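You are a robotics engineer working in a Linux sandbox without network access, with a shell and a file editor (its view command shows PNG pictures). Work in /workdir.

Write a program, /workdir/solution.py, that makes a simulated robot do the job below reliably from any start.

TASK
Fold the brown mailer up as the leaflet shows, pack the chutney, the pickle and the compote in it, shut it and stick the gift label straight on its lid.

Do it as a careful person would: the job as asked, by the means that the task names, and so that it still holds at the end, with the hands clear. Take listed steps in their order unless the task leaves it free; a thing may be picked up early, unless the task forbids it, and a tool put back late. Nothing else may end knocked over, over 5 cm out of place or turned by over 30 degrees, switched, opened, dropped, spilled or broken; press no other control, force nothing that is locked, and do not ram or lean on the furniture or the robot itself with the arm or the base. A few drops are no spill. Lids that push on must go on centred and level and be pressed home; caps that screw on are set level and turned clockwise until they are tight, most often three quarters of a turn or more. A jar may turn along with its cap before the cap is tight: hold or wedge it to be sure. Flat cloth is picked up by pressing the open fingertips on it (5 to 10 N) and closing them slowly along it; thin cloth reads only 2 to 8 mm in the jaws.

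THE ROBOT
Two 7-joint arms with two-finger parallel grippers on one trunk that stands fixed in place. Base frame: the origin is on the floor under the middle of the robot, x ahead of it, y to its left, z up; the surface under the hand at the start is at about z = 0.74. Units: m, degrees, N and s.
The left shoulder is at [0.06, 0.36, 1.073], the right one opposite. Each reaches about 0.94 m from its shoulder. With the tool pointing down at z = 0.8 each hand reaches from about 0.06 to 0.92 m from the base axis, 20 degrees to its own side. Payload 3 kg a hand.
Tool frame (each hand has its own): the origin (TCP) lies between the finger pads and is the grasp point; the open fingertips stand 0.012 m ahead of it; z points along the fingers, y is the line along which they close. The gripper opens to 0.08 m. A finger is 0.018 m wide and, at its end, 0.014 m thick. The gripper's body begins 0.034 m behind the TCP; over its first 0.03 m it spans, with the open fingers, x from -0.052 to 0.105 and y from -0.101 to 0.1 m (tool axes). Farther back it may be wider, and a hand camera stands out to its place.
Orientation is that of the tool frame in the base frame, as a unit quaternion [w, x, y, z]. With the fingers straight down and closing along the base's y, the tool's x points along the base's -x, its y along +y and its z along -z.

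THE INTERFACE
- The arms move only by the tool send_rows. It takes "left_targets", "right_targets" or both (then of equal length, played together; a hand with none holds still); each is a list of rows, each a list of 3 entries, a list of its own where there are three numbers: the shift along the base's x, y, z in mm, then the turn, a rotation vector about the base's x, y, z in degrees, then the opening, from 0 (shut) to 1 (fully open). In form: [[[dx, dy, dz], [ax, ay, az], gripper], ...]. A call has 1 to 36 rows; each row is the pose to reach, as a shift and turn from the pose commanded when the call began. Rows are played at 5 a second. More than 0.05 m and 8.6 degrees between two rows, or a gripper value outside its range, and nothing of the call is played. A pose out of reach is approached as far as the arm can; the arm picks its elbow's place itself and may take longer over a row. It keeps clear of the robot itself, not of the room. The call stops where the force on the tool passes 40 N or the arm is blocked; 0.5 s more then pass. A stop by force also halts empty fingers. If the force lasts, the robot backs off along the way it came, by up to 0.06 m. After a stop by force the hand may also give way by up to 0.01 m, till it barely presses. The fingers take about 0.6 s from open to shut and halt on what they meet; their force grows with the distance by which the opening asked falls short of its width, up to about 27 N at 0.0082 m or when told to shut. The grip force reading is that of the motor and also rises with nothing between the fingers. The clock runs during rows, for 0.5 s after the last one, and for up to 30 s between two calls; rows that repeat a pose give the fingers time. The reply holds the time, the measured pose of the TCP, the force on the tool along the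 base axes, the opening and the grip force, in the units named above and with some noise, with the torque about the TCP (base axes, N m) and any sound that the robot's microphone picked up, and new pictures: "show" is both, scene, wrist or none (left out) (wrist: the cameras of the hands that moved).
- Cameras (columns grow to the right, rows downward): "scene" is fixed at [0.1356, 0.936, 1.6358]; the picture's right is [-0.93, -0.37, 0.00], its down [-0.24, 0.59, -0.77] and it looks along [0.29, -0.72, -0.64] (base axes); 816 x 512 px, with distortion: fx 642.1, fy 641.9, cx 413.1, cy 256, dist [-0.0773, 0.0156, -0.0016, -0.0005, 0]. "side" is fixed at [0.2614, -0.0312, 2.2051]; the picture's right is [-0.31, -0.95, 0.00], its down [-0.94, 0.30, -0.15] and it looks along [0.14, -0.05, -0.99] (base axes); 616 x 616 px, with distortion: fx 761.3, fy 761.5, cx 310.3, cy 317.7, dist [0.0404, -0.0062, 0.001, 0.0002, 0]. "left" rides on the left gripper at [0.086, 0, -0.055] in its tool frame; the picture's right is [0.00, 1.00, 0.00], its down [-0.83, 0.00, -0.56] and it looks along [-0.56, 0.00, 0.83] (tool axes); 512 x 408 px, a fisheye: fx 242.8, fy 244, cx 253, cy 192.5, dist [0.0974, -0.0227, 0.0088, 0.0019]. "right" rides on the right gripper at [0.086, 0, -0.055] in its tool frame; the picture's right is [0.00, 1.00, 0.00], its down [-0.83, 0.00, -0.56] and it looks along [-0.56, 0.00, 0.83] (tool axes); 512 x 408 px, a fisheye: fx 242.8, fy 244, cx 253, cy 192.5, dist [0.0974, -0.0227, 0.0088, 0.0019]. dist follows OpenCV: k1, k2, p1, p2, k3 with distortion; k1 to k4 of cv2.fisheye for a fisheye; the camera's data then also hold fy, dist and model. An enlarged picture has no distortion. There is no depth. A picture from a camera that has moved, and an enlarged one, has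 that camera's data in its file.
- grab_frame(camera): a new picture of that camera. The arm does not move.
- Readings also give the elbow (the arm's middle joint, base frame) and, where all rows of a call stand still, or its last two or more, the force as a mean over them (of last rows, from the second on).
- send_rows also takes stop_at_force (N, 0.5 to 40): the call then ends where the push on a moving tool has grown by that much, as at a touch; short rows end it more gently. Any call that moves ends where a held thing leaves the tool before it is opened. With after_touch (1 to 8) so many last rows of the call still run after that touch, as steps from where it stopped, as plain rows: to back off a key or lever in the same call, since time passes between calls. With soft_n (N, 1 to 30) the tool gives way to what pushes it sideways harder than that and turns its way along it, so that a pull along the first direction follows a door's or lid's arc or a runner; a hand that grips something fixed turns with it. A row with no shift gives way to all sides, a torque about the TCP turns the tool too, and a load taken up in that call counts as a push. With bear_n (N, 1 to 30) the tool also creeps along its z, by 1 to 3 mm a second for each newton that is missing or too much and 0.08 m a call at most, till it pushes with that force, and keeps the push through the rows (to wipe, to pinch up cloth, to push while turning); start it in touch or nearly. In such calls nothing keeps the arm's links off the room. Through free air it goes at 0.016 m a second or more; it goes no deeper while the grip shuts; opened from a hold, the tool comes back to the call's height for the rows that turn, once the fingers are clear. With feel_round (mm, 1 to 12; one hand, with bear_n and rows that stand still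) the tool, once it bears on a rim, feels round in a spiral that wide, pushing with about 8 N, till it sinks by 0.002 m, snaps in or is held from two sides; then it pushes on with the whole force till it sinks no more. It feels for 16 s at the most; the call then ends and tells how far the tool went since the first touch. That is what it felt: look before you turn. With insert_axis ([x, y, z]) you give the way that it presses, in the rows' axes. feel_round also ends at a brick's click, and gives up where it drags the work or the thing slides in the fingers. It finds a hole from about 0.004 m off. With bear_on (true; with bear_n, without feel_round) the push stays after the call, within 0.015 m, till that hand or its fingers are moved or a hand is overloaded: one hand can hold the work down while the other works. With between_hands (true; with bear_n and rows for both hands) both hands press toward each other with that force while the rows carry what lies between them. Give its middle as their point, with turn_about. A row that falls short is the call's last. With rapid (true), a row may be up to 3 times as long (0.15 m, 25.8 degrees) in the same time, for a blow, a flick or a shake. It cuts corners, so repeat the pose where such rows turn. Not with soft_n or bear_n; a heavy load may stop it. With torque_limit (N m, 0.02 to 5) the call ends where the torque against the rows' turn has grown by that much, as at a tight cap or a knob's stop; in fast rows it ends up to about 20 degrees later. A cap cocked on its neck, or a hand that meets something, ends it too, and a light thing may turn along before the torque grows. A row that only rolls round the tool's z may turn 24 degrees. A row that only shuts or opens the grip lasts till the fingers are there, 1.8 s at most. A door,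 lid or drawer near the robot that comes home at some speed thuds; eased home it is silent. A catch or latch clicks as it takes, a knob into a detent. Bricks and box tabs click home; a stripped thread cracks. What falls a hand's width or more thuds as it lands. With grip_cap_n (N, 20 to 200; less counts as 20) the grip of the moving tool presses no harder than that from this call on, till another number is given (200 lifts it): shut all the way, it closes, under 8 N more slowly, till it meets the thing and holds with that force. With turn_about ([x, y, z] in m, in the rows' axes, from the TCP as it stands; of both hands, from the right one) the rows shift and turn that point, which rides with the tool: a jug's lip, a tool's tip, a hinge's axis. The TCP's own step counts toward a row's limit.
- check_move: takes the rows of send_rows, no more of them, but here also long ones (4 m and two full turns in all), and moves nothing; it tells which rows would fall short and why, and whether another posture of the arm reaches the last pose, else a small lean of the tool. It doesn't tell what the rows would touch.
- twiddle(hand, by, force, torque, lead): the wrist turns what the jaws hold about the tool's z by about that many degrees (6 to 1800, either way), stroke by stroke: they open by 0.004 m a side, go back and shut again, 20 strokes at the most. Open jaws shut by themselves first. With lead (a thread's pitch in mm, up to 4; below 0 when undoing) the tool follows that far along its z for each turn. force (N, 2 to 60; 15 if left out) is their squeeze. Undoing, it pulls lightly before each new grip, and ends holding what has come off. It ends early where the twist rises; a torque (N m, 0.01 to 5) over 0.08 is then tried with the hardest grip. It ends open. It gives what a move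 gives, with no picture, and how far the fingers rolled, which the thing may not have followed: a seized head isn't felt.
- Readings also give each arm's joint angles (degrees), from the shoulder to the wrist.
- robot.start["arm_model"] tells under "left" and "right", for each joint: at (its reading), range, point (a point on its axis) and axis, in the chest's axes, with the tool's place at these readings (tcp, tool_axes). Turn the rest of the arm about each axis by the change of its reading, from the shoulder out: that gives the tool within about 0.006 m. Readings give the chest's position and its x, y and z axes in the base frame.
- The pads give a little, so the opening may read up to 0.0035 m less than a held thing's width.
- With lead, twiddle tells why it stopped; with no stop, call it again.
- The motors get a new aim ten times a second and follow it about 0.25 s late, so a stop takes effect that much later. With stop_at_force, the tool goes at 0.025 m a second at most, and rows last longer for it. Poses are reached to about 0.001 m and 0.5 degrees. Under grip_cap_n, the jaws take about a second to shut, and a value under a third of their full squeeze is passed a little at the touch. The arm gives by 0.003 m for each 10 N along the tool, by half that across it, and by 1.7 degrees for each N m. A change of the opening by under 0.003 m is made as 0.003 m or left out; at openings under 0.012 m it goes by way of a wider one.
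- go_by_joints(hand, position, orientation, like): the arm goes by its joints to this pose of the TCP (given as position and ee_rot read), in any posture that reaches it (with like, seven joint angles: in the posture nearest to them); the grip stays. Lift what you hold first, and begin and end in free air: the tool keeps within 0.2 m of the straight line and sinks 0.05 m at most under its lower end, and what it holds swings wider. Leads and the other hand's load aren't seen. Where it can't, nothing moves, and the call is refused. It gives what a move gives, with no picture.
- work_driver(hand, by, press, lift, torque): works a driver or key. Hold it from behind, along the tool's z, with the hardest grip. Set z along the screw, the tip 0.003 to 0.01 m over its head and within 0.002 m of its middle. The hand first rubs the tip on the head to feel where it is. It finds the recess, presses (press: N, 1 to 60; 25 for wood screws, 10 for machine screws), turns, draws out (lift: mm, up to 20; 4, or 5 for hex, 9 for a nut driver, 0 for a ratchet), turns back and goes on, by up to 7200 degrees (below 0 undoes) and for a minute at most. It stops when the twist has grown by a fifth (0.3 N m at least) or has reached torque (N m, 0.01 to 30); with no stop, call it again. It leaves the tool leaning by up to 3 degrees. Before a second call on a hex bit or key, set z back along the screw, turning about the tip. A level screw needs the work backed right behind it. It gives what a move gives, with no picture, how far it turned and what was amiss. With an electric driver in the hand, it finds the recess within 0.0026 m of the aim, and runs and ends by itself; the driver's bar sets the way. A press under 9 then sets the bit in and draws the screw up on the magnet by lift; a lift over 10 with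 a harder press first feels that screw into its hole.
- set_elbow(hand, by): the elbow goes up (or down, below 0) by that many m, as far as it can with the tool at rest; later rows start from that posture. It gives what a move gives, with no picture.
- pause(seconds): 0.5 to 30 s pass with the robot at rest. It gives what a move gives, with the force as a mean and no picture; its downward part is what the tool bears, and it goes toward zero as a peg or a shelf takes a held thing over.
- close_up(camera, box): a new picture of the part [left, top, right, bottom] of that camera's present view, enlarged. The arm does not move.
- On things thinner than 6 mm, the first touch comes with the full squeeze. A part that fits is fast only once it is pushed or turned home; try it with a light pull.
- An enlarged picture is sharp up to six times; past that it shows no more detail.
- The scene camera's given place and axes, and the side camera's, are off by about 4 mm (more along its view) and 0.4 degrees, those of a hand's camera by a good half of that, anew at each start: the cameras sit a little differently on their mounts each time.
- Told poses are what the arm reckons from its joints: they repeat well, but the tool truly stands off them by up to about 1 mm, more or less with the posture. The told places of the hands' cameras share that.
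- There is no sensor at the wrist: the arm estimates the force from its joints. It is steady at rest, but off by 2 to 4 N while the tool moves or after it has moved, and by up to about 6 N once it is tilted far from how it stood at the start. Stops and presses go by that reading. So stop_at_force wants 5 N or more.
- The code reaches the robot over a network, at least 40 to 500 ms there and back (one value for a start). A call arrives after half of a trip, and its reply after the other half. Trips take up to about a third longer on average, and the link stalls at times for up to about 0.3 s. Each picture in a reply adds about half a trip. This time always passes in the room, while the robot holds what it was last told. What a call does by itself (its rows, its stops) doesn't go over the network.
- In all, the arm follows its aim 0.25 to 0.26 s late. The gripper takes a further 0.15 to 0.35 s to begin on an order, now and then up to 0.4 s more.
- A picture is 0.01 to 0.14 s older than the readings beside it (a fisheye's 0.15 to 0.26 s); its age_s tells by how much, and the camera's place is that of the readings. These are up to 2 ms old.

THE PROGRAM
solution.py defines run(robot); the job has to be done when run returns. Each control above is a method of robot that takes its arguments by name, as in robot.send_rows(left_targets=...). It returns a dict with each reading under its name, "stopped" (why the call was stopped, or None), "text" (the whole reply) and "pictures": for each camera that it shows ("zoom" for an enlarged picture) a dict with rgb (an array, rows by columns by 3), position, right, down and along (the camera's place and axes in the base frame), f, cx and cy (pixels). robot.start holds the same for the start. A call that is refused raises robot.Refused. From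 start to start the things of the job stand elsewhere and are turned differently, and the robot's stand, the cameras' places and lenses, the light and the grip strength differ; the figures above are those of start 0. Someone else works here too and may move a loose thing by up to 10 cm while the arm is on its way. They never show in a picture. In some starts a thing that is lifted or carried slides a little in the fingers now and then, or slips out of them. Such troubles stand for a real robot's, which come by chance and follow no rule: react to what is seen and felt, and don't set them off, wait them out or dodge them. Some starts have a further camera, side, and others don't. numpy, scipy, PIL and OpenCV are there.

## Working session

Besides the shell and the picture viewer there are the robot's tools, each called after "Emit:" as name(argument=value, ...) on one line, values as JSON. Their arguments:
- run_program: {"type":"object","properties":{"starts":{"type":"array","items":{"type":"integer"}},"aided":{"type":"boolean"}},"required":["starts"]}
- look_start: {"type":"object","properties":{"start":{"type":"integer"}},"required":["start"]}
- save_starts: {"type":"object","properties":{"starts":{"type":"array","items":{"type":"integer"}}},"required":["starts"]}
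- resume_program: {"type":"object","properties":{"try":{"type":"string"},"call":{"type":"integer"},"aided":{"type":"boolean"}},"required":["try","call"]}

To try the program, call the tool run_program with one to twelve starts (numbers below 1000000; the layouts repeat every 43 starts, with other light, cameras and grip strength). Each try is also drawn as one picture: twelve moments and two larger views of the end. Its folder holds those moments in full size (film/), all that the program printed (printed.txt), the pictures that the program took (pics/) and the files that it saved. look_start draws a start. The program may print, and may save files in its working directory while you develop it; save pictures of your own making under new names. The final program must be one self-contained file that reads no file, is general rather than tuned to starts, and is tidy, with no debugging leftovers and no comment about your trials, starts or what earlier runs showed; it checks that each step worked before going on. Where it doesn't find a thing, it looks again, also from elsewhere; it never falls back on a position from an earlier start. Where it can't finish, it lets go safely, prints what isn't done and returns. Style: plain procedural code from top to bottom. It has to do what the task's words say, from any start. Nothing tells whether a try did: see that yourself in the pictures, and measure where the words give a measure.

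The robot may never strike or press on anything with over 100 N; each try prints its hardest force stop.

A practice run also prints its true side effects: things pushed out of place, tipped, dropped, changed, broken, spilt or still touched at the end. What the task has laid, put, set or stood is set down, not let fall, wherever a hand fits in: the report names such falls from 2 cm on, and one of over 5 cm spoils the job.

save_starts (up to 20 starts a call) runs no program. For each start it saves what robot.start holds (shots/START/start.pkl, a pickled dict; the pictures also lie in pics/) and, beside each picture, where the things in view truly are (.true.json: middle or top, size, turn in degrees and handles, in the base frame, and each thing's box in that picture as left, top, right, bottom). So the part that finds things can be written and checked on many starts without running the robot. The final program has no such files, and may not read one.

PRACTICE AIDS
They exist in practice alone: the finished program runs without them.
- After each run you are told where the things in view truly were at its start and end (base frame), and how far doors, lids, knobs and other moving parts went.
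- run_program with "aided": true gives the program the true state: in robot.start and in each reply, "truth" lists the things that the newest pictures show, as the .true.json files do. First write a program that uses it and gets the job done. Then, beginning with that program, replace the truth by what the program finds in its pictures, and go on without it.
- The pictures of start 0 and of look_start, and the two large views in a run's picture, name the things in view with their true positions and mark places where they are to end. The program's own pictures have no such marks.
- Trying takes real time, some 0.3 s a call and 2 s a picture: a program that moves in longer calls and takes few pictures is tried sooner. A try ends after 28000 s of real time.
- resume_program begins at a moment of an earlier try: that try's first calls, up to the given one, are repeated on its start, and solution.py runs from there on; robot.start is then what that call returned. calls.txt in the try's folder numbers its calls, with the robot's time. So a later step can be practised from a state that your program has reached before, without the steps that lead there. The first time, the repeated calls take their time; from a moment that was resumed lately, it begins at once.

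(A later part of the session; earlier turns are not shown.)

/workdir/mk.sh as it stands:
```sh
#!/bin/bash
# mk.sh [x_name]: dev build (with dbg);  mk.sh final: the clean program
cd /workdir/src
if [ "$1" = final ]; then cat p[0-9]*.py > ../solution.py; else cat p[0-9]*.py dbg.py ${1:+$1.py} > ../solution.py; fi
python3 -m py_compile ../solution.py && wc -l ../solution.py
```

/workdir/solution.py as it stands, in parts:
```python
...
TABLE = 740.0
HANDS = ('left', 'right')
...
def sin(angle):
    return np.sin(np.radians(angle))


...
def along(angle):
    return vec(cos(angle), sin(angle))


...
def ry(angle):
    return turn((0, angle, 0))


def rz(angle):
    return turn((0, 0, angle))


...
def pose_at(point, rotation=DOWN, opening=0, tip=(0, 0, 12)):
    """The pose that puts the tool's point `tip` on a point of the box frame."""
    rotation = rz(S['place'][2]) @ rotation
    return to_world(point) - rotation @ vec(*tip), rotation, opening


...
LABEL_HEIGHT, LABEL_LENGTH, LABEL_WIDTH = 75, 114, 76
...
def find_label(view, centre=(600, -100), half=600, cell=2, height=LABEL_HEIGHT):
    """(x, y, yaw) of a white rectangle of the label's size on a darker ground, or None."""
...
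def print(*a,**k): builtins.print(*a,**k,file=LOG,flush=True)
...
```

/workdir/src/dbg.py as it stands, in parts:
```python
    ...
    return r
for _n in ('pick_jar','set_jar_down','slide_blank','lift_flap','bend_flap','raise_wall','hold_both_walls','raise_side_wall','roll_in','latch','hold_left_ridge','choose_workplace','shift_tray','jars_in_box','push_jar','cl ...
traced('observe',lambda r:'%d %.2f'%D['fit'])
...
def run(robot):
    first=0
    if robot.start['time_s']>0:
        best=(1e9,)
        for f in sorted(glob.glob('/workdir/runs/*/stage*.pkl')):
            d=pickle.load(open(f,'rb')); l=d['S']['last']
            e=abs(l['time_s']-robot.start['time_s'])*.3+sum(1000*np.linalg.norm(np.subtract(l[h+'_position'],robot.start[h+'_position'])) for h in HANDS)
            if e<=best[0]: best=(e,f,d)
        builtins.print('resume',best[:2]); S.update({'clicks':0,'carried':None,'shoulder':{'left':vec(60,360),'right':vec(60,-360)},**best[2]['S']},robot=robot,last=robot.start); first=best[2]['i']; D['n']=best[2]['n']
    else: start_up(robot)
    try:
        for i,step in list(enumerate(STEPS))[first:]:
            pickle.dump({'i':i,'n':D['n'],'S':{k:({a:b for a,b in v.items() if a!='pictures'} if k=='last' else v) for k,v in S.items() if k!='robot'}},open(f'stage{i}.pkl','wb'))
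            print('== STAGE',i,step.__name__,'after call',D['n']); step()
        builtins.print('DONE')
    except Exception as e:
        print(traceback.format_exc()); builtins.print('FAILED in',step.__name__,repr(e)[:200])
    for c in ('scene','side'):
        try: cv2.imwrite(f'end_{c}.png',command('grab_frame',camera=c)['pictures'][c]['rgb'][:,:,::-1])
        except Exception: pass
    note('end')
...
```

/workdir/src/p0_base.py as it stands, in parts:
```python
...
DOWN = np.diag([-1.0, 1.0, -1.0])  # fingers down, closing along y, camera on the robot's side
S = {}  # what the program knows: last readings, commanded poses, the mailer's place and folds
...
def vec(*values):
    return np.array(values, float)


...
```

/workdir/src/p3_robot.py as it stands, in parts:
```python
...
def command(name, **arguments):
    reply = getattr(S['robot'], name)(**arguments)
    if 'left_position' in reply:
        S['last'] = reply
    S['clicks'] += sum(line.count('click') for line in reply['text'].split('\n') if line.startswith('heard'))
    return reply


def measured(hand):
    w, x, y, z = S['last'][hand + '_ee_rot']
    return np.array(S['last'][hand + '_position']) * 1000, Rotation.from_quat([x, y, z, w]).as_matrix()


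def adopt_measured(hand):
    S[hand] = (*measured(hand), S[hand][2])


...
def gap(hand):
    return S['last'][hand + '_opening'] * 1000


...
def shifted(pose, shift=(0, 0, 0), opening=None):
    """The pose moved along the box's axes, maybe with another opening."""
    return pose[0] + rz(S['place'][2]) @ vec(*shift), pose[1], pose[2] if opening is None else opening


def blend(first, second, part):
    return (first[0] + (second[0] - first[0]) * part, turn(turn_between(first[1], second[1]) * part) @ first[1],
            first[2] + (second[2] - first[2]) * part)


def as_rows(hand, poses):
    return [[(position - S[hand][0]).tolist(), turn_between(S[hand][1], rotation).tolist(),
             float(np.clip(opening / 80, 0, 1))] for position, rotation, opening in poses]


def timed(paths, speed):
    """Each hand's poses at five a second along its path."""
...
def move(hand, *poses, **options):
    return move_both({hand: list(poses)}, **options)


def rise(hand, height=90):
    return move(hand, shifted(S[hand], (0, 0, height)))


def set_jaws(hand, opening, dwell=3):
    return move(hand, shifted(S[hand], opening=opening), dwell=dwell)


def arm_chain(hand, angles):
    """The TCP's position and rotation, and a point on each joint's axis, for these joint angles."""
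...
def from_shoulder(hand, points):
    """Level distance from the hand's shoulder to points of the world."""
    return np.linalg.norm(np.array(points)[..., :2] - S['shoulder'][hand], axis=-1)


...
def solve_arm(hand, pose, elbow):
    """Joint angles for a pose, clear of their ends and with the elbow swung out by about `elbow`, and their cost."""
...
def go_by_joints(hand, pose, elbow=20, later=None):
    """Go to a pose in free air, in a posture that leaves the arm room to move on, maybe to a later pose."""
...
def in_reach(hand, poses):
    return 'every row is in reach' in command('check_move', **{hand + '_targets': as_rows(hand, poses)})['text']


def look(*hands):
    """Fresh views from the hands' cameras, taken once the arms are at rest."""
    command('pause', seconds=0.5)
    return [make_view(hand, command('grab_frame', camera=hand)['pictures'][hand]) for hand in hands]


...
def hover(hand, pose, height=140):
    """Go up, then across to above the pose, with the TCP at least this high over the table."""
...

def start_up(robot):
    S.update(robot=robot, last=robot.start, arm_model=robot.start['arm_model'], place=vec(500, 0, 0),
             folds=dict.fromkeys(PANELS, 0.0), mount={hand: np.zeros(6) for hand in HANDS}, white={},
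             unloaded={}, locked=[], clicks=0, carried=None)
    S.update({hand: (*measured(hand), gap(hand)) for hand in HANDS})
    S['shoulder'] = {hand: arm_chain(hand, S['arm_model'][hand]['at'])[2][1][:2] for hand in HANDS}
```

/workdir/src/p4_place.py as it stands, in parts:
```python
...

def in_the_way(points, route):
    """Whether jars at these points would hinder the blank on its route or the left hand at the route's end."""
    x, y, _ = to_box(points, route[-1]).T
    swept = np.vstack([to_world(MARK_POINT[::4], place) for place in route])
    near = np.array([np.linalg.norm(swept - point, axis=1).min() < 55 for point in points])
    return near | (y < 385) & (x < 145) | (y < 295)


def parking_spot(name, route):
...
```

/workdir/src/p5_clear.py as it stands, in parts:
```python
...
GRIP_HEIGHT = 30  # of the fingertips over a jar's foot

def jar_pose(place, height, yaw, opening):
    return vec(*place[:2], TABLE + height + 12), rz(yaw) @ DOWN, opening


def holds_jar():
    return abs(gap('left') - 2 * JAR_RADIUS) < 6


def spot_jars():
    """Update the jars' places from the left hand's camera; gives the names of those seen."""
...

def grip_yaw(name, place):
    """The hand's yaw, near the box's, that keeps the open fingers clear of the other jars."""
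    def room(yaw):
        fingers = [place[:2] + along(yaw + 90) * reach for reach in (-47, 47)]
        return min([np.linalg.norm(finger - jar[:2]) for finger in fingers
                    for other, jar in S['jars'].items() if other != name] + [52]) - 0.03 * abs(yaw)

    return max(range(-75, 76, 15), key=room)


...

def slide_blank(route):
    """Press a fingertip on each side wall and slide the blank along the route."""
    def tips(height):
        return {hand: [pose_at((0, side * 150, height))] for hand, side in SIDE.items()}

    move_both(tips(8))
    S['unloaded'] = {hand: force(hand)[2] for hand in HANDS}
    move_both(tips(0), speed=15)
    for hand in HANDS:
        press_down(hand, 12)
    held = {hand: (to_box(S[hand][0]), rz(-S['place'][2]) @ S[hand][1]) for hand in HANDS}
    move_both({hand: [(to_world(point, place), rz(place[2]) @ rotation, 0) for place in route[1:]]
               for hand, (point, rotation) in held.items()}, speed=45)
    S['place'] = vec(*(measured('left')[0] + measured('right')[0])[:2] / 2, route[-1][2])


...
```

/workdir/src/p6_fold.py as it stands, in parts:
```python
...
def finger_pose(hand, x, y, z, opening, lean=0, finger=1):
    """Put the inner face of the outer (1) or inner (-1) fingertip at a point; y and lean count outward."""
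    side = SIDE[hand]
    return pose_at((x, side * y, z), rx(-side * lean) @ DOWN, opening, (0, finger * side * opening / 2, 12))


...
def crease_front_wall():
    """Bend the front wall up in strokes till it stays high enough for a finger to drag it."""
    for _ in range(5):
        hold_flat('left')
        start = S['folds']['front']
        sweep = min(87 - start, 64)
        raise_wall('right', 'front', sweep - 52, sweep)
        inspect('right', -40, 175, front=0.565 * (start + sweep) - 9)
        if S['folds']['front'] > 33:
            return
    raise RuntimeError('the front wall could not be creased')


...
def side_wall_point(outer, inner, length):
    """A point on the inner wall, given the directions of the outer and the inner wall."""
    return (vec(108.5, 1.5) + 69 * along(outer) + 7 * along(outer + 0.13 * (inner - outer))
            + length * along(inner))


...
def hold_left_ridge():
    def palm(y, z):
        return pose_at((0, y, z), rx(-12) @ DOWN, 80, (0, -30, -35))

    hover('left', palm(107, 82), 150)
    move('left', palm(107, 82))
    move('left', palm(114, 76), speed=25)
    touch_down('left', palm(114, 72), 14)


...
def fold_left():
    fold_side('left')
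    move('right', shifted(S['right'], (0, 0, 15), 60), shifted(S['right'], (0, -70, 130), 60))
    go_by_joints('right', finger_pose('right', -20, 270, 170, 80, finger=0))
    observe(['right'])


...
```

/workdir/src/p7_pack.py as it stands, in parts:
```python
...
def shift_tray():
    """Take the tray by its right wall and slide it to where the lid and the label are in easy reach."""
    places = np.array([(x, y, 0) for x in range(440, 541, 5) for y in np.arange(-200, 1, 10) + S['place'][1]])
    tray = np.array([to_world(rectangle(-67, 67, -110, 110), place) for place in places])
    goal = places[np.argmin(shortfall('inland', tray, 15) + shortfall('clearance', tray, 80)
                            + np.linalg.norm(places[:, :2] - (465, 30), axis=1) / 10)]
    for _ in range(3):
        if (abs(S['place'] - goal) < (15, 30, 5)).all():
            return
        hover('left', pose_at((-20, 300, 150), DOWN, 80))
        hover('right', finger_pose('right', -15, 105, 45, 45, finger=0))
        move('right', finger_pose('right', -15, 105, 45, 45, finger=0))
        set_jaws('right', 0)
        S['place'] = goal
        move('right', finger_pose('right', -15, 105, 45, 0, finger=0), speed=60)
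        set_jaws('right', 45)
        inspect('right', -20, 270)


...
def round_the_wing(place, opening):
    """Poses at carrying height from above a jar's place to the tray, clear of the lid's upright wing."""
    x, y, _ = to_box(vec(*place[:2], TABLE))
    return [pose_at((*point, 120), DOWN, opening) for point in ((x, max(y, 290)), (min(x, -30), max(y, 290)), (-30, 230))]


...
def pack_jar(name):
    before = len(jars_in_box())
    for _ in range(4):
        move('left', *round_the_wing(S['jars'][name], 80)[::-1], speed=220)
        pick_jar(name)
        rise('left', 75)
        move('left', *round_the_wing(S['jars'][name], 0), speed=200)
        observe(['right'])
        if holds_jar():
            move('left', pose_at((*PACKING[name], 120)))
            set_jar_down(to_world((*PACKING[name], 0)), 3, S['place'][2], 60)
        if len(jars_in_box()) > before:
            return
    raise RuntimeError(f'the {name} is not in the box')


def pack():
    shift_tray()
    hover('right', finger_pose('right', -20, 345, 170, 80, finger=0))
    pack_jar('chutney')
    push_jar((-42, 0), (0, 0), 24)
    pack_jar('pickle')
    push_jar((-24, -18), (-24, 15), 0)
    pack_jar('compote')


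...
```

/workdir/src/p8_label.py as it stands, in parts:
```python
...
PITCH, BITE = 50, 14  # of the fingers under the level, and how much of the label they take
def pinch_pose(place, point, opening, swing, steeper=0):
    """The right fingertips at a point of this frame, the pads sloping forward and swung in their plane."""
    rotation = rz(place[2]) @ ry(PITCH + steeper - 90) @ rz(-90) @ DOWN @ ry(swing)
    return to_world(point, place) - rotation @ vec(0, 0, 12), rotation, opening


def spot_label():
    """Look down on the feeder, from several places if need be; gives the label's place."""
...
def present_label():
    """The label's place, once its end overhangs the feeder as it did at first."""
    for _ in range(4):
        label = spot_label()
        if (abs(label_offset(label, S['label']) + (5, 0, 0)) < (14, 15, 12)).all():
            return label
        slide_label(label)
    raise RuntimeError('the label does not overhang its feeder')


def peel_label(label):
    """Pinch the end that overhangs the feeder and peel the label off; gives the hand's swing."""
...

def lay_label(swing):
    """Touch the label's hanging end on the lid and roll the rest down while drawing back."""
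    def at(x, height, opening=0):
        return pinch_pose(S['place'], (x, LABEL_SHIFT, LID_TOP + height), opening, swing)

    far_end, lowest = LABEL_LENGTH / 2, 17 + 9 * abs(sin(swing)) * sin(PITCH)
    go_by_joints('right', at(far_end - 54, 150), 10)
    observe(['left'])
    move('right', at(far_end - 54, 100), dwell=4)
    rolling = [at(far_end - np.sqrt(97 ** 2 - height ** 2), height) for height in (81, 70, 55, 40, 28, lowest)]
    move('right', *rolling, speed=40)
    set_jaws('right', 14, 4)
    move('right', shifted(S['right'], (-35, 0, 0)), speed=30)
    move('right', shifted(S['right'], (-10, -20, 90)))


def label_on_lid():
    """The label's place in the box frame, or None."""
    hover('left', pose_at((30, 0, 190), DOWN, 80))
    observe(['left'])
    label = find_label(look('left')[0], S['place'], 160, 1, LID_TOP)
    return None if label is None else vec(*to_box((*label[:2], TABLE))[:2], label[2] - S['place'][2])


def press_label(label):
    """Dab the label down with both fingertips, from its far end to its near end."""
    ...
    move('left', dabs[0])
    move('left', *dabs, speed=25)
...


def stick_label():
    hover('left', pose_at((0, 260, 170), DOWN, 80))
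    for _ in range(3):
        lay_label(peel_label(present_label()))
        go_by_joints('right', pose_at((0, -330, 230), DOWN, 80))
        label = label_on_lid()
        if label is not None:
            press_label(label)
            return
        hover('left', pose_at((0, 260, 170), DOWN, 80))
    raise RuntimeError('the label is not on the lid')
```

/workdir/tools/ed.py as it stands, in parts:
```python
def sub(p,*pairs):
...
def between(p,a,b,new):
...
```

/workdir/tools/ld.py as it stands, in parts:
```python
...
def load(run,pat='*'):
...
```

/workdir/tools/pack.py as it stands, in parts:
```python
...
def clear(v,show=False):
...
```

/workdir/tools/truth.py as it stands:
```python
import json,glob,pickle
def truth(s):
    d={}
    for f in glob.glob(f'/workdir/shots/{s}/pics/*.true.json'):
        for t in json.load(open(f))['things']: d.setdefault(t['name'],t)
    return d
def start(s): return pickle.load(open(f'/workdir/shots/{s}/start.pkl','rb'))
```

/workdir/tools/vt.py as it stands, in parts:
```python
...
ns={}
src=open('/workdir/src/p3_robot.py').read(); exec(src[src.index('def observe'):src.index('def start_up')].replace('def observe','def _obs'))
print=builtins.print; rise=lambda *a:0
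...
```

```bash
cd /workdir; python3 - <<'EOF'
import pickle,glob,numpy as np
last={}
for f in sorted(glob.glob('runs/076_start41/view*.pkl')):
    t=pickle.load(open(f,'rb'))['truth']
    for n in ('gift label','label feeder'):
        if n in t:
            v=(tuple(t[n]['centre']),t[n]['yaw'])
            if last.get(n,(0,))[0]!=v: print(f[-11:-4],n,v,'prev seen',last.get(n,(0,None))[1])
            last[n]=(v,f[-11:-4])
EOF
grep -n "STAGE 8" -A14 runs/076_start41/log.txt | cut -c1-260; sed -n 508,530p runs/076_start41/calls.txt; grep -n "def spot_label" -A16 runs/076_start41/solution.py
```

```text
iew003l gift label ((0.829, -0.473, 0.815), -125.0) prev seen None
iew519r gift label ((0.893, -0.519, 0.814), -123.0) prev seen iew515l
iew519r label feeder ((0.86, -0.494, 0.777), -128.0) prev seen None
131:== STAGE 8 stick_label after call 515
132-  REFUSED 520 go_by_joints it found no way there; nothing moved
133-  SHORT 521 right hand out of reach, approached as far as the arm can: row 1 (row 1: the arm is stretched; short by 0.017 m and 0.0 degrees)
134-    mv 521 r[ 374.3 -502.5  217.6] g27.0 F[-1.  2. -0.] lr=84 li=95 lw=94
135-[523 872s] spot_label  | [-0.9 -0.9 -0.6] lr=90/84 li=90/95 lw=90/94 | F [-2.  0. -0.] [-1.  2.  0.] sw [-4, -161] gift[ 410. -546.   74.] yaw-33 z[72. 76.]
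136-  STOP 528 stopped in row 8 (right hand): the force on the tool passed its limit at 51 N (the readings are from
137-    mv 528 r[ 356.  -502.2   98. ] g33.9 F[-2.  3.  6.] lr=84 li=95 lw=94
138-[529 892s] peel_label 20 | [-0.9 -0.9 -0.6] lr=90/84 li=90/95 lw=90/94 | F [-1.  0. -1.] [ 1.  2. -1.] sw [-4, -29] gift[ 410. -546.   74.] yaw-33 z[72. 76.]
139-[532 899s] observe ['left'] 248 1.00 | [-1.  -0.5 -0.6] lr=90/84 rr=90/86 ri=90/93 rw=90/103 | F [-1. -1. -1.] [1. 2. 1.] sw [-4, 9]
140-[537 911s] lay_label  | [-0.9 -0.5 -0.6] lr=90/84 rr=90/86 ri=90/93 rw=90/103 | F [-1. -0. -1.] [-0.  3.  1.] sw [-4, 1] gift[ 411. -545.   74.] yaw-33 z[72. 76.]
141-[541 919s] observe ['left'] 308 0.98 | [ 0.7 -1.  -0.5] lr=90/84 li=90/95 lw=90/94 rr=90/86 ri=90/93 rw=90/103 | F [-1.  0. -1.] [1. 2. 1.] sw [16, 18]
142-[543 921s] label_on_lid  | [ 0.7 -1.  -0.5] lr=90/84 li=90/95 lw=90/94 rr=90/86 ri=90/93 rw=90/103 | F [-1.  0. -0.] [0. 2. 1.] sw [16, 18] gift[ 410. -546.   74.] yaw-33 z[72. 76.]
143-  REFUSED 545 go_by_joints it found no way there; nothing moved
144-  SHORT 546 right hand out of reach, approached as far as the arm can: row 15 (row 15: the arm is stretched; short by 0.013 m and 0.0 degrees)
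145-    mv 546 r[ 369.3 -510.1  219.1] g72.0 F[1. 2. 0.] lr=84 li=95 lw=94
508 847.4 s send_rows
509 850.2 s send_rows
510 851.5 s send_rows
511 854.7 s send_rows
512 856.0 s send_rows
513 859.4 s send_rows
514 860.6 s pause
515 860.8 s grab_frame
516 862.6 s send_rows
517 868.0 s go_by_joints
518 869.2 s pause
519 869.5 s grab_frame
520 871.2 s send_rows
521 872.5 s pause
522 872.7 s grab_frame
523 879.5 s go_by_joints
524 879.7 s check_move
525 887.3 s go_by_joints
526 887.6 s check_move
527 890.2 s send_rows
528 891.6 s send_rows
529 897.6 s go_by_joints
530 898.8 s pause
1333:def spot_label():
1334-    """Look down on the feeder till the label is seen under the hand."""
1335-    for shift in ((0, 0), (0, 0), (0, 80), (70, 0), (0, 0), (-50, 0), (0, 0)):
1336-        aim = S['label'][:2] + shift + (20, 0)
1337-        go_by_joints('right', (vec(*aim, TABLE + 230), DOWN, 80))
1338-        label = find_label(look('right')[0], aim, 260, 1)
1339-        if label is not None:
1340-            S['label'] = label
1341-            if np.linalg.norm(label[:2] - aim) < 45:
1342-                return
1343-    raise RuntimeError('the label is not on its feeder')
1344-
1345-
1346-def peel_label():
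1347-    """Pinch the end that overhangs the feeder and peel the label off; gives the hand's swing."""
1348-    def path(swing):
1349-        return [pinch_pose(S['label'], (BITE - LABEL_LENGTH / 2 + x, 0, LABEL_HEIGHT + z), opening, swing, steeper)
```

```bash
cd /workdir; cat tools/ld.py | head -30; cat > /tmp/t.py <<'EOF'
exec(open('tools/ld.py').read())
import builtins
d=pickle.load(open('runs/076_start41/stage8.pkl','rb')); S.update(d['S'])
q0=np.array(S['last']['right_joint angles']); builtins.print(q0, measured('right')[0])
pose=(vec(*(S['label'][:2]+(20,0)),970),DOWN,80)
q1,c=solve_arm('right',pose,20); builtins.print(q1,c,S['label'])
for f in np.linspace(0,1,11):
    p,R,j=arm_chain('right',q0+(q1-q0)*f)
    builtins.print(round(f,1),p.round(),'cam',(p+R@vec(105,0,-50)).round(),'ends',(p+R@vec(0,100,-50)).round(),(p+R@vec(0,-100,-50)).round(),'elbow',j[3].round(),'wrist',j[5].round())
import glob
last={}
for f in sorted(glob.glob('runs/076_start2/view*.pkl')):
    v=pickle.load(open(f,'rb')); t=v['truth']
    if 'pickle' in t and last.get('p')!=t['pickle']['centre']: builtins.print(f[-8:-4],t['pickle']['centre'],t['pickle']['yaw'],v['pic']['position']); last['p']=t['pickle']['centre']
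EOF
python3 /tmp/t.py
```

```text
import sys,time,glob,pickle; sys.path.insert(0,'/workdir/tools')
from truth import truth,start
for f in sorted(glob.glob('/workdir/src/p[0-9]*.py')): exec(open(f).read())
OFFLINE=1; _mv=make_view; CW=choose_workplace
exec(open('/workdir/src/dbg.py').read()); make_view=_mv
def load(run,pat='*'):
    out=[]; S['white']={}
    for f in sorted(glob.glob(f'/workdir/runs/{run}*/view{pat}.pkl')):
        d=pickle.load(open(f,'rb')); S['white']=d['S'].get('white',S['white']); v=make_view(d['hand'],d['pic']); v['truth']=d['truth']; v['S']=d['S']; v['file']=f; out.append(v)
    return out
def restore(v):
    import copy; S.update(copy.deepcopy(v['S'])); D['truth']=v['truth']
def draw(v,scale=2,place=None,folds=None):
    im=cv2.resize((v['rgb']-4).clip(0,255).astype(np.uint8)[:,:,::-1],None,fx=scale,fy=scale,interpolation=cv2.INTER_CUBIC)
    place=S['place'] if place is None else place; folds=folds or S['folds']
    for u in model_mask(v,place,folds)[1][2]: cv2.circle(im,tuple(((u+.5)*scale-.5).round().astype(int).tolist()),0,(0,0,255),-1)
    for u in find_edges(v,place,folds,4)[3]: cv2.circle(im,tuple(((u+.5)*scale-.5).round().astype(int).tolist()),1,(0,255,0),-1)
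    return im
[-77.   98.6  79.6 123.2 163.4 -27.5 -87.9] [ 494.9 -195.2  945.9]
[-18.5  59.   23.2  44.4 -20.1  79.5  -2.2] 8.341159409412315e-26 [ 822.5 -474.7  -35. ]
0.0 [ 495. -196.  946.] cam [ 486. -235. 1055.] ends [ 579. -270.  949.] [ 385. -218.  951.] elbow [ 209. -644. 1011.] wrist [ 527. -417.  967.]
0.1 [ 566. -215.  833.] cam [ 545. -221.  947.] ends [ 634. -299.  863.] [ 454. -216.  835.] elbow [ 236. -631. 1025.] wrist [ 552. -420.  927.]
0.2 [ 637. -265.  753.] cam [ 600. -240.  860.] ends [ 686. -346.  812.] [ 527. -252.  735.] elbow [ 262. -615. 1039.] wrist [ 576. -428.  895.]
0.3 [ 706. -324.  717.] cam [ 649. -277.  807.] ends [ 736. -393.  799.] [ 604. -311.  673.] elbow [ 285. -597. 1053.] wrist [ 599. -443.  875.]
0.4 [ 768. -370.  723.] cam [ 689. -315.  788.] ends [ 780. -423.  821.] [ 679. -374.  655.] elbow [ 305. -576. 1068.] wrist [ 624. -462.  869.]
0.5 [ 816. -393.  755.] cam [ 717. -345.  794.] ends [ 814. -428.  862.] [ 745. -422.  674.] elbow [ 323. -554. 1084.] wrist [ 651. -481.  880.]
0.6 [ 844. -393.  796.] cam [ 732. -367.  814.] ends [ 835. -411.  906.] [ 795. -453.  715.] elbow [ 338. -530. 1100.] wrist [ 679. -497.  908.]
0.7 [ 854. -388.  831.] cam [ 738. -389.  843.] ends [ 843. -382.  942.] [ 826. -475.  766.] elbow [ 349. -505. 1117.] wrist [ 707. -506.  954.]
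0.8 [ 852. -396.  861.] cam [ 740. -416.  883.] ends [ 843. -359.  967.] [ 842. -501.  827.] elbow [ 358. -480. 1135.] wrist [ 731. -506. 1016.]
0.9 [ 848. -426.  902.] cam [ 740. -447.  940.] ends [ 841. -354.  987.] [ 848. -537.  907.] elbow [ 363. -454. 1153.] wrist [ 749. -494. 1092.]
1.0 [ 843. -475.  970.] cam [ 738. -475. 1020.] ends [ 843. -375. 1020.] [ 843. -575. 1020.] elbow [ 364. -428. 1171.] wrist [ 755. -471. 1177.]
003l [0.693, 0.316, 0.762] -119.0 [0.4 0.2 1.2]
063l [0.599, 0.549, 0.762] -88.0 [0.3 0.2 1. ]
419l [0.656, 0.468, 0.762] -91.0 [0.5 0.5 0.9]
438r [0.433, 0.262, 0.853] -91.0 [ 0.4 -0.3  1. ]
445l [0.445, 0.062, 0.765] -90.0 [0.4 0.  1. ]
451l [0.445, 0.086, 0.765] -91.0 [0.4 0.  1. ]
502l [0.438, 0.092, 0.765] -92.0 [0.4 0.2 0.9]
524l [0.437, 0.092, 0.765] -93.0 [0.4 0.  1. ]
```

```bash
cd /workdir
cat > /tmp/e.py <<'EOF'
exec(open('tools/ed.py').read())
between('src/p5_clear.py','def jar_pose(','def holds_jar(','''def jar_pose(place, height, grip, opening):
    yaw, lean = grip
    return vec(*place[:2], TABLE + height + 12), rz(yaw) @ ry(lean) @ DOWN, opening


''')
between('src/p5_clear.py','def grip_yaw(','def slide_blank(','''def choose_grip(name, place, leans=(0, 10, 20, 30, -10, -20)):
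    """The hand's yaw and lean that keep the open fingers clear of the other jars and the wrist in reach."""
    def merit(grip):
        yaw, lean = grip
        fingers = [place[:2] + along(yaw + 90) * reach for reach in (-47, 47)]
        room = min([np.linalg.norm(finger - jar[:2]) for finger in fingers
                    for other, jar in S['jars'].items() if other != name] + [52])
        return room - 0.03 * abs(yaw) - 0.8 * abs(lean) - 2 * strain(place[:2] + 210 * sin(lean) * along(yaw))

    return max(((yaw, lean) for yaw in range(-75, 76, 15) for lean in leans), key=merit)


def pick_jar(name):
    """Take a jar by its sides with the left hand and lift it a little; gives the hand's lean."""
    for shift in ((0, 0), (0, 0), (-70, 0), (0, 90), (70, 0), (0, 0), (0, -40), (0, 0)):
        aim = S['jars'][name][:2] + shift
        grip = choose_grip(name, aim)
        hover('left', jar_pose(aim, 130, grip, 80))
        if name not in spot_jars() or np.linalg.norm(S['jars'][name][:2] - aim) > 20:
            continue
        place = S['jars'][name]
        if move('left', jar_pose(place, 70, grip, 80), jar_pose(place, GRIP_HEIGHT, grip, 80), speed=100):
            set_jaws('left', 0)
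            if holds_jar() and rise('left', 15) and holds_jar():
                S['carrier'] = 'left'
                return grip[1]
        set_jaws('left', 80)
    raise RuntimeError(f'the {name} could not be picked up')


def set_jar_down(place, floor, grip, opening):
    """Lower the held jar till it stands, and let go; False if it was lost before."""
    move('left', jar_pose(place, floor + GRIP_HEIGHT + 12, grip, 0), speed=100)
    move('left', jar_pose(place, floor + GRIP_HEIGHT - 1, grip, 0), speed=20)
    held = holds_jar()
    set_jaws('left', opening)
    S['carrier'] = None
    return held


def put_aside(name, lean, route):
    """Stand the held jar on a free spot left of the mailer; False if it was lost on the way."""
    spot = parking_spot(name, route)
    grip = choose_grip(name, spot, [lean])
    hover('left', jar_pose(spot, 90, grip, 0), 100)
    S['jars'][name][:2] = spot[:2]
    return holds_jar() and set_jar_down(spot, 0, grip, 80)


def park_jar(name, route):
    for _ in range(3):
        if put_aside(name, pick_jar(name), route):
            return
    raise RuntimeError(f'the {name} could not be moved aside')


''')
sub('src/p4_place.py',('''def in_the_way(points, route):
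    """Whether jars at these points would hinder the blank on its route or the left hand at the route's end."""
''','''def strain(points):
    """By how much the left wrist above these points is too near its shoulder or too far from it."""
    return np.maximum(abs(from_shoulder('left', points) - 535) - 220, 0)


def in_the_way(points, route):
    """Whether jars at these points would hinder the blank on its route or the left hand, or be hard to reach."""
'''),("return near | (y < 385) & (x < 145) | (y < 295)","return near | (y < 385) & (x < 145) | (y < 295) | (strain(points) > 0)"))
sub('src/p3_robot.py',("carried=None","carrier=None"),
("def start_up(robot):",'''def let_go():
    """Lower what a hand still carries till it rests, then open both hands and draw them clear."""
    hand = S['carrier']
    if hand:
        lowered = shifted(S[hand], (0, 0, TABLE + 40 - S[hand][0][2]))
        command('send_rows', stop_at_force=8, **{hand + '_targets': as_rows(hand, timed({hand: [lowered]}, 60)[hand])})
    for hand in HANDS:
        adopt_measured(hand)
    for hand in HANDS:
        set_jaws(hand, min(gap(hand) + 25, 80))
        move(hand, (S[hand][0] - 60 * S[hand][1][:, 2], *S[hand][1:]))
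        rise(hand)


def start_up(robot):'''))
sub('src/p6_fold.py',("""    hover('left', palm(107, 82), 150)
    move('left', palm(107, 82))
""","""    go_by_joints('left', palm(107, 200), 35)
    move('left', palm(107, 82))
"""),("""    go_by_joints('right', finger_pose('right', -20, 270, 170, 80, finger=0))
""","""    go_by_joints('right', finger_pose('right', -20, 270, 170, 80, finger=0),
                 later=finger_pose('right', 0, *side_wall_point(88, 100, 44), 0, -10, 0))
"""))
sub('src/p7_pack.py',("""((x, max(y, 290)), (min(x, -30), max(y, 290)), (-30, 230))]""","""((x, max(y, 290)), (-30, max(y, 290)), (-30, 230))]"""),
("""    for _ in range(4):
        move('left', *round_the_wing(S['jars'][name], 80)[::-1], speed=220)
        pick_jar(name)
        rise('left', 75)
""","""    for _ in range(5):
        move('left', *round_the_wing(S['jars'][name], 80)[::-1], speed=220)
        lean = pick_jar(name)
        if lean:  # a leaning hand doesn't fit in the tray
            put_aside(name, lean, [S['place']])
            rise('left')
            move('left', *round_the_wing(S['jars'][name], 80), speed=220)
            continue
        rise('left', 75)
"""),("3, S['place'][2], 60)","3, (S['place'][2], 0), 60)"),
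("""def pack():
    shift_tray()
""","""def pack():
    go_by_joints('left', pose_at((-20, 300, 200), DOWN, 80), 0)
    shift_tray()
"""),("""        hover('left', pose_at((-20, 300, 150), DOWN, 80))
        hover('right', finger""","""        hover('right', finger"""))
between('src/p8_label.py','def spot_label(','def peel_label(','''def spot_label():
    """Look down on the feeder, from several places if need be, and update the label's place."""
    for shift in ((0, 0), (0, 0), (0, 80), (70, 0), (-60, 0), (0, -60)):
        outward = S['label'][:2] + shift - S['shoulder']['right']
        aim = S['shoulder']['right'] + outward * np.clip(1, *vec(380, 690) / np.linalg.norm(outward))
        hover('right', (vec(*aim, TABLE + 230), DOWN, 34), 230)
        label = find_label(look('right')[0], S['label'], 200, 1)
        if label is not None:
            S['label'] = label
            return
    raise RuntimeError('the label is not on its feeder')


def withdraw_right():
    """Bring the right hand, high over everything, to an upright posture beside the box."""
    rise('right', TABLE + 320 - S['right'][0][2])
    go_by_joints('right', pose_at((0, -340, 320), DOWN, 80))


''')
between('src/p8_label.py','def peel_label(','def lay_label(','''def peel_label():
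    """Pinch the end that overhangs the feeder and peel the label off; gives the hand's swing, or None."""
    def path(swing):
        return [pinch_pose(S['label'], (BITE - LABEL_LENGTH / 2 + x, 0, LABEL_HEIGHT + z), opening, swing, steeper)
                for x, z, opening, steeper in ((-15, 150, 34, 15), (-28, 2, 34, 0), (0, 2, 34, 0), (0, 5, 0, 0),
                                               (1, 15, 0, 0), (5, 35, 0, 0), (13, 60, 0, 0), (30, 100, 0, 8),
                                               (50, 140, 0, 8))]

    def effort(swing):
        return solve_arm('right', path(swing)[1], 10)[1] + abs(swing) / 15

    for swing in sorted((0, 20, -20, 35), key=effort):
        above, before, under, shut_on, *peeling = path(swing)
        go_by_joints('right', above, 10, before)
        if in_reach('right', path(swing)):
            break
    move('right', above, blend(above, before, 0.4))
    label = find_label(look('right')[0], S['label'], 160, 1)
    if label is not None and np.linalg.norm(label[:2] - S['label'][:2]) > 10:
        return None
    if not move('right', before, under, speed=100):
        move('right', before, above)
        return None
    move('right', shut_on, dwell=5)
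    move('right', *peeling, speed=60)
    if find_label(look('right')[0], S['label'], 100, 1) is not None:
        return None
    S['carrier'] = 'right'
    return swing


''')
sub('src/p8_label.py',("""    set_jaws('right', 14, 4)
""","""    set_jaws('right', 14, 4)
    S['carrier'] = None
"""))
s=open('src/p8_label.py').read(); s=s[:s.index('def stick_label(')]+'''def stick_label():
    withdraw_right()
    for _ in range(4):
        hover('left', pose_at((0, 260, 170), DOWN, 80))
        spot_label()
        swing = peel_label()
        if swing is None:
            continue
        lay_label(swing)
        withdraw_right()
        label = label_on_lid()
        if label is not None:
            press_label(label)
            break
    label = label_on_lid()
    if label is None:
        raise RuntimeError('the label is not on the lid')
    if abs(label[2]) > 6 or abs(label[0]) > 14:
        raise RuntimeError('the label does not sit straight on the lid')


'''; open('src/p8_label.py','w').write(s)
open('src/p9_run.py','w').write('''# ---------------------------------------------------------------- the job

STEPS = [survey, make_room, crease_blank, stand_walls, fold_left, fold_right, pack, shut, stick_label]


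def run(robot):
    start_up(robot)
    for number, step in enumerate(STEPS):
        try:
            step()
        except (RuntimeError, robot.Refused) as trouble:
            print(f'Stopped, as {trouble}.')
            print('Not done:', ', '.join(left.__name__.replace('_', ' ') for left in STEPS[number:]))
            let_go()
            return
    print('The mailer is folded, packed, shut and labelled.')
''')
sub('src/dbg.py',("'spot_label','slide_label','peel_label'","'spot_label','peel_label'"),("'pick_jar','set_jar_down',","'pick_jar','set_jar_down','put_aside',"),
("""        print(traceback.format_exc()); builtins.print('FAILED in',step.__name__,repr(e)[:200])
""","""        print(traceback.format_exc()); builtins.print('FAILED in',step.__name__,repr(e)[:200]); let_go()
"""))
s=open('src/dbg.py').read().replace("'carried':None","'carrier':None"); open('src/dbg.py','w').write(s)
EOF
python3 /tmp/e.py && ./mk.sh && cat tools/ev.sh tools/lg.sh; python3 -m pyflakes solution.py 2>&1 | head
```

```text
python3.13: No module named pyflakesTraceback (most recent call last):
  File "/tmp/e.py", line 2, in <module>
    between('src/p5_clear.py','def jar_pose(','def holds_jar(','''def jar_pose(place, height, grip, opening):
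    ~~~~~~~^^^^^^^^^^^^^^^^^^^^^^^^^^^^^^^^^^^^^^^^^^^^^^^^^^^^^^^^^^^^^^^^^^^^^^^^^^^^^^^^^^^^^^^^^^^^^^^^^^
        yaw, lean = grip
        ^^^^^^^^^^^^^^^^
    ...<2 lines>...
    
    
    ''')
    ^^^^
  File "<string>", line 7, in between
FileNotFoundError: [Errno 2] No such file or directory: '/workdir/src/src/p5_clear.py'
```

```bash
cd /workdir; cat tools/ed.py; sed -i "s#between('src/#between('#; s#sub('src/#sub('#" /tmp/e.py; python3 /tmp/e.py && ./mk.sh && cat tools/ev.sh tools/lg.sh; git status 2>/dev/null | head -1
```

```text
def sub(p,*pairs):
    p='/workdir/src/'+p; s=open(p).read()
    for a,b in pairs:
        assert s.count(a)==1,(p,a,s.count(a)); s=s.replace(a,b)
    open(p,'w').write(s)
def between(p,a,b,new):
    p='/workdir/src/'+p; s=open(p).read(); i=s.index(a); j=s.index(b,i+1) if b else len(s); open(p,'w').write(s[:i]+new+s[j:])
1622 ../solution.py
#!/bin/bash
# ev.sh run: only the events (stops, shortfalls, refusals, bad fits) with the stage
for d in /workdir/runs/$1*; do echo "=== $(basename $d)"; awk '/STOP|SHORT|REFUSED|^   fit|Error|SOUND/{print; p=1; next} /^== STAGE/{next} p&&/^\[/{print "      -> " $2,$3,$4,$5; p=0}' $d/log.txt | sed 's/out of reach, approached as far as the arm can://; s/the force on the tool passed its limit//; s/(the readings.*//; s/stopped in //; s/ (1 is at the shoulder)//; s/  */ /g' | grep -v 'click, click' | cut -c1-${2:-150}; done
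#!/bin/bash
# lg.sh run [n]: tail of logs
for d in /workdir/runs/$1*; do echo "=== $(basename $d)"; grep -v '^  File\|^     \|^    [a-z_]*(.*)$\|^Traceback\|^$' $d/log.txt | sed 's/out of reach, approached as far as the arm can://; s/  */ /g; s/\. / /g; s/\.\]/]/g; s/\[ /[/g; s/ (1 is at the shoulder)//' | cut -c1-${3:-200} | tail -${2:-10}; done
```

```bash
cd /workdir; cat > /tmp/e.py <<'EOF'
exec(open('tools/ed.py').read())
sub('p8_label.py',("""    label = find_label(look('right')[0], S['label'], 160, 1)
    if label is not None and np.linalg.norm(label[:2] - S['label'][:2]) > 10:
        return None
""","""    if label_drift() > 10:
        return None
"""),("""    if find_label(look('right')[0], S['label'], 100, 1) is not None:
        return None
""","""    if label_drift() < 15:
        return None
"""),("def peel_label():",'''def label_drift():
    """How far the label lies from where it was spotted; NaN if it isn't seen lying there."""
    label = find_label(look('right')[0], S['label'], 160, 1)
    return np.nan if label is None else np.linalg.norm(label[:2] - S['label'][:2])


def peel_label():'''))
sub('dbg.py',("'spot_label','peel_label'","'spot_label','label_drift','peel_label'"))
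EOF
python3 /tmp/e.py && ./mk.sh; nproc
```

```text
1627 ../solution.py
2
```

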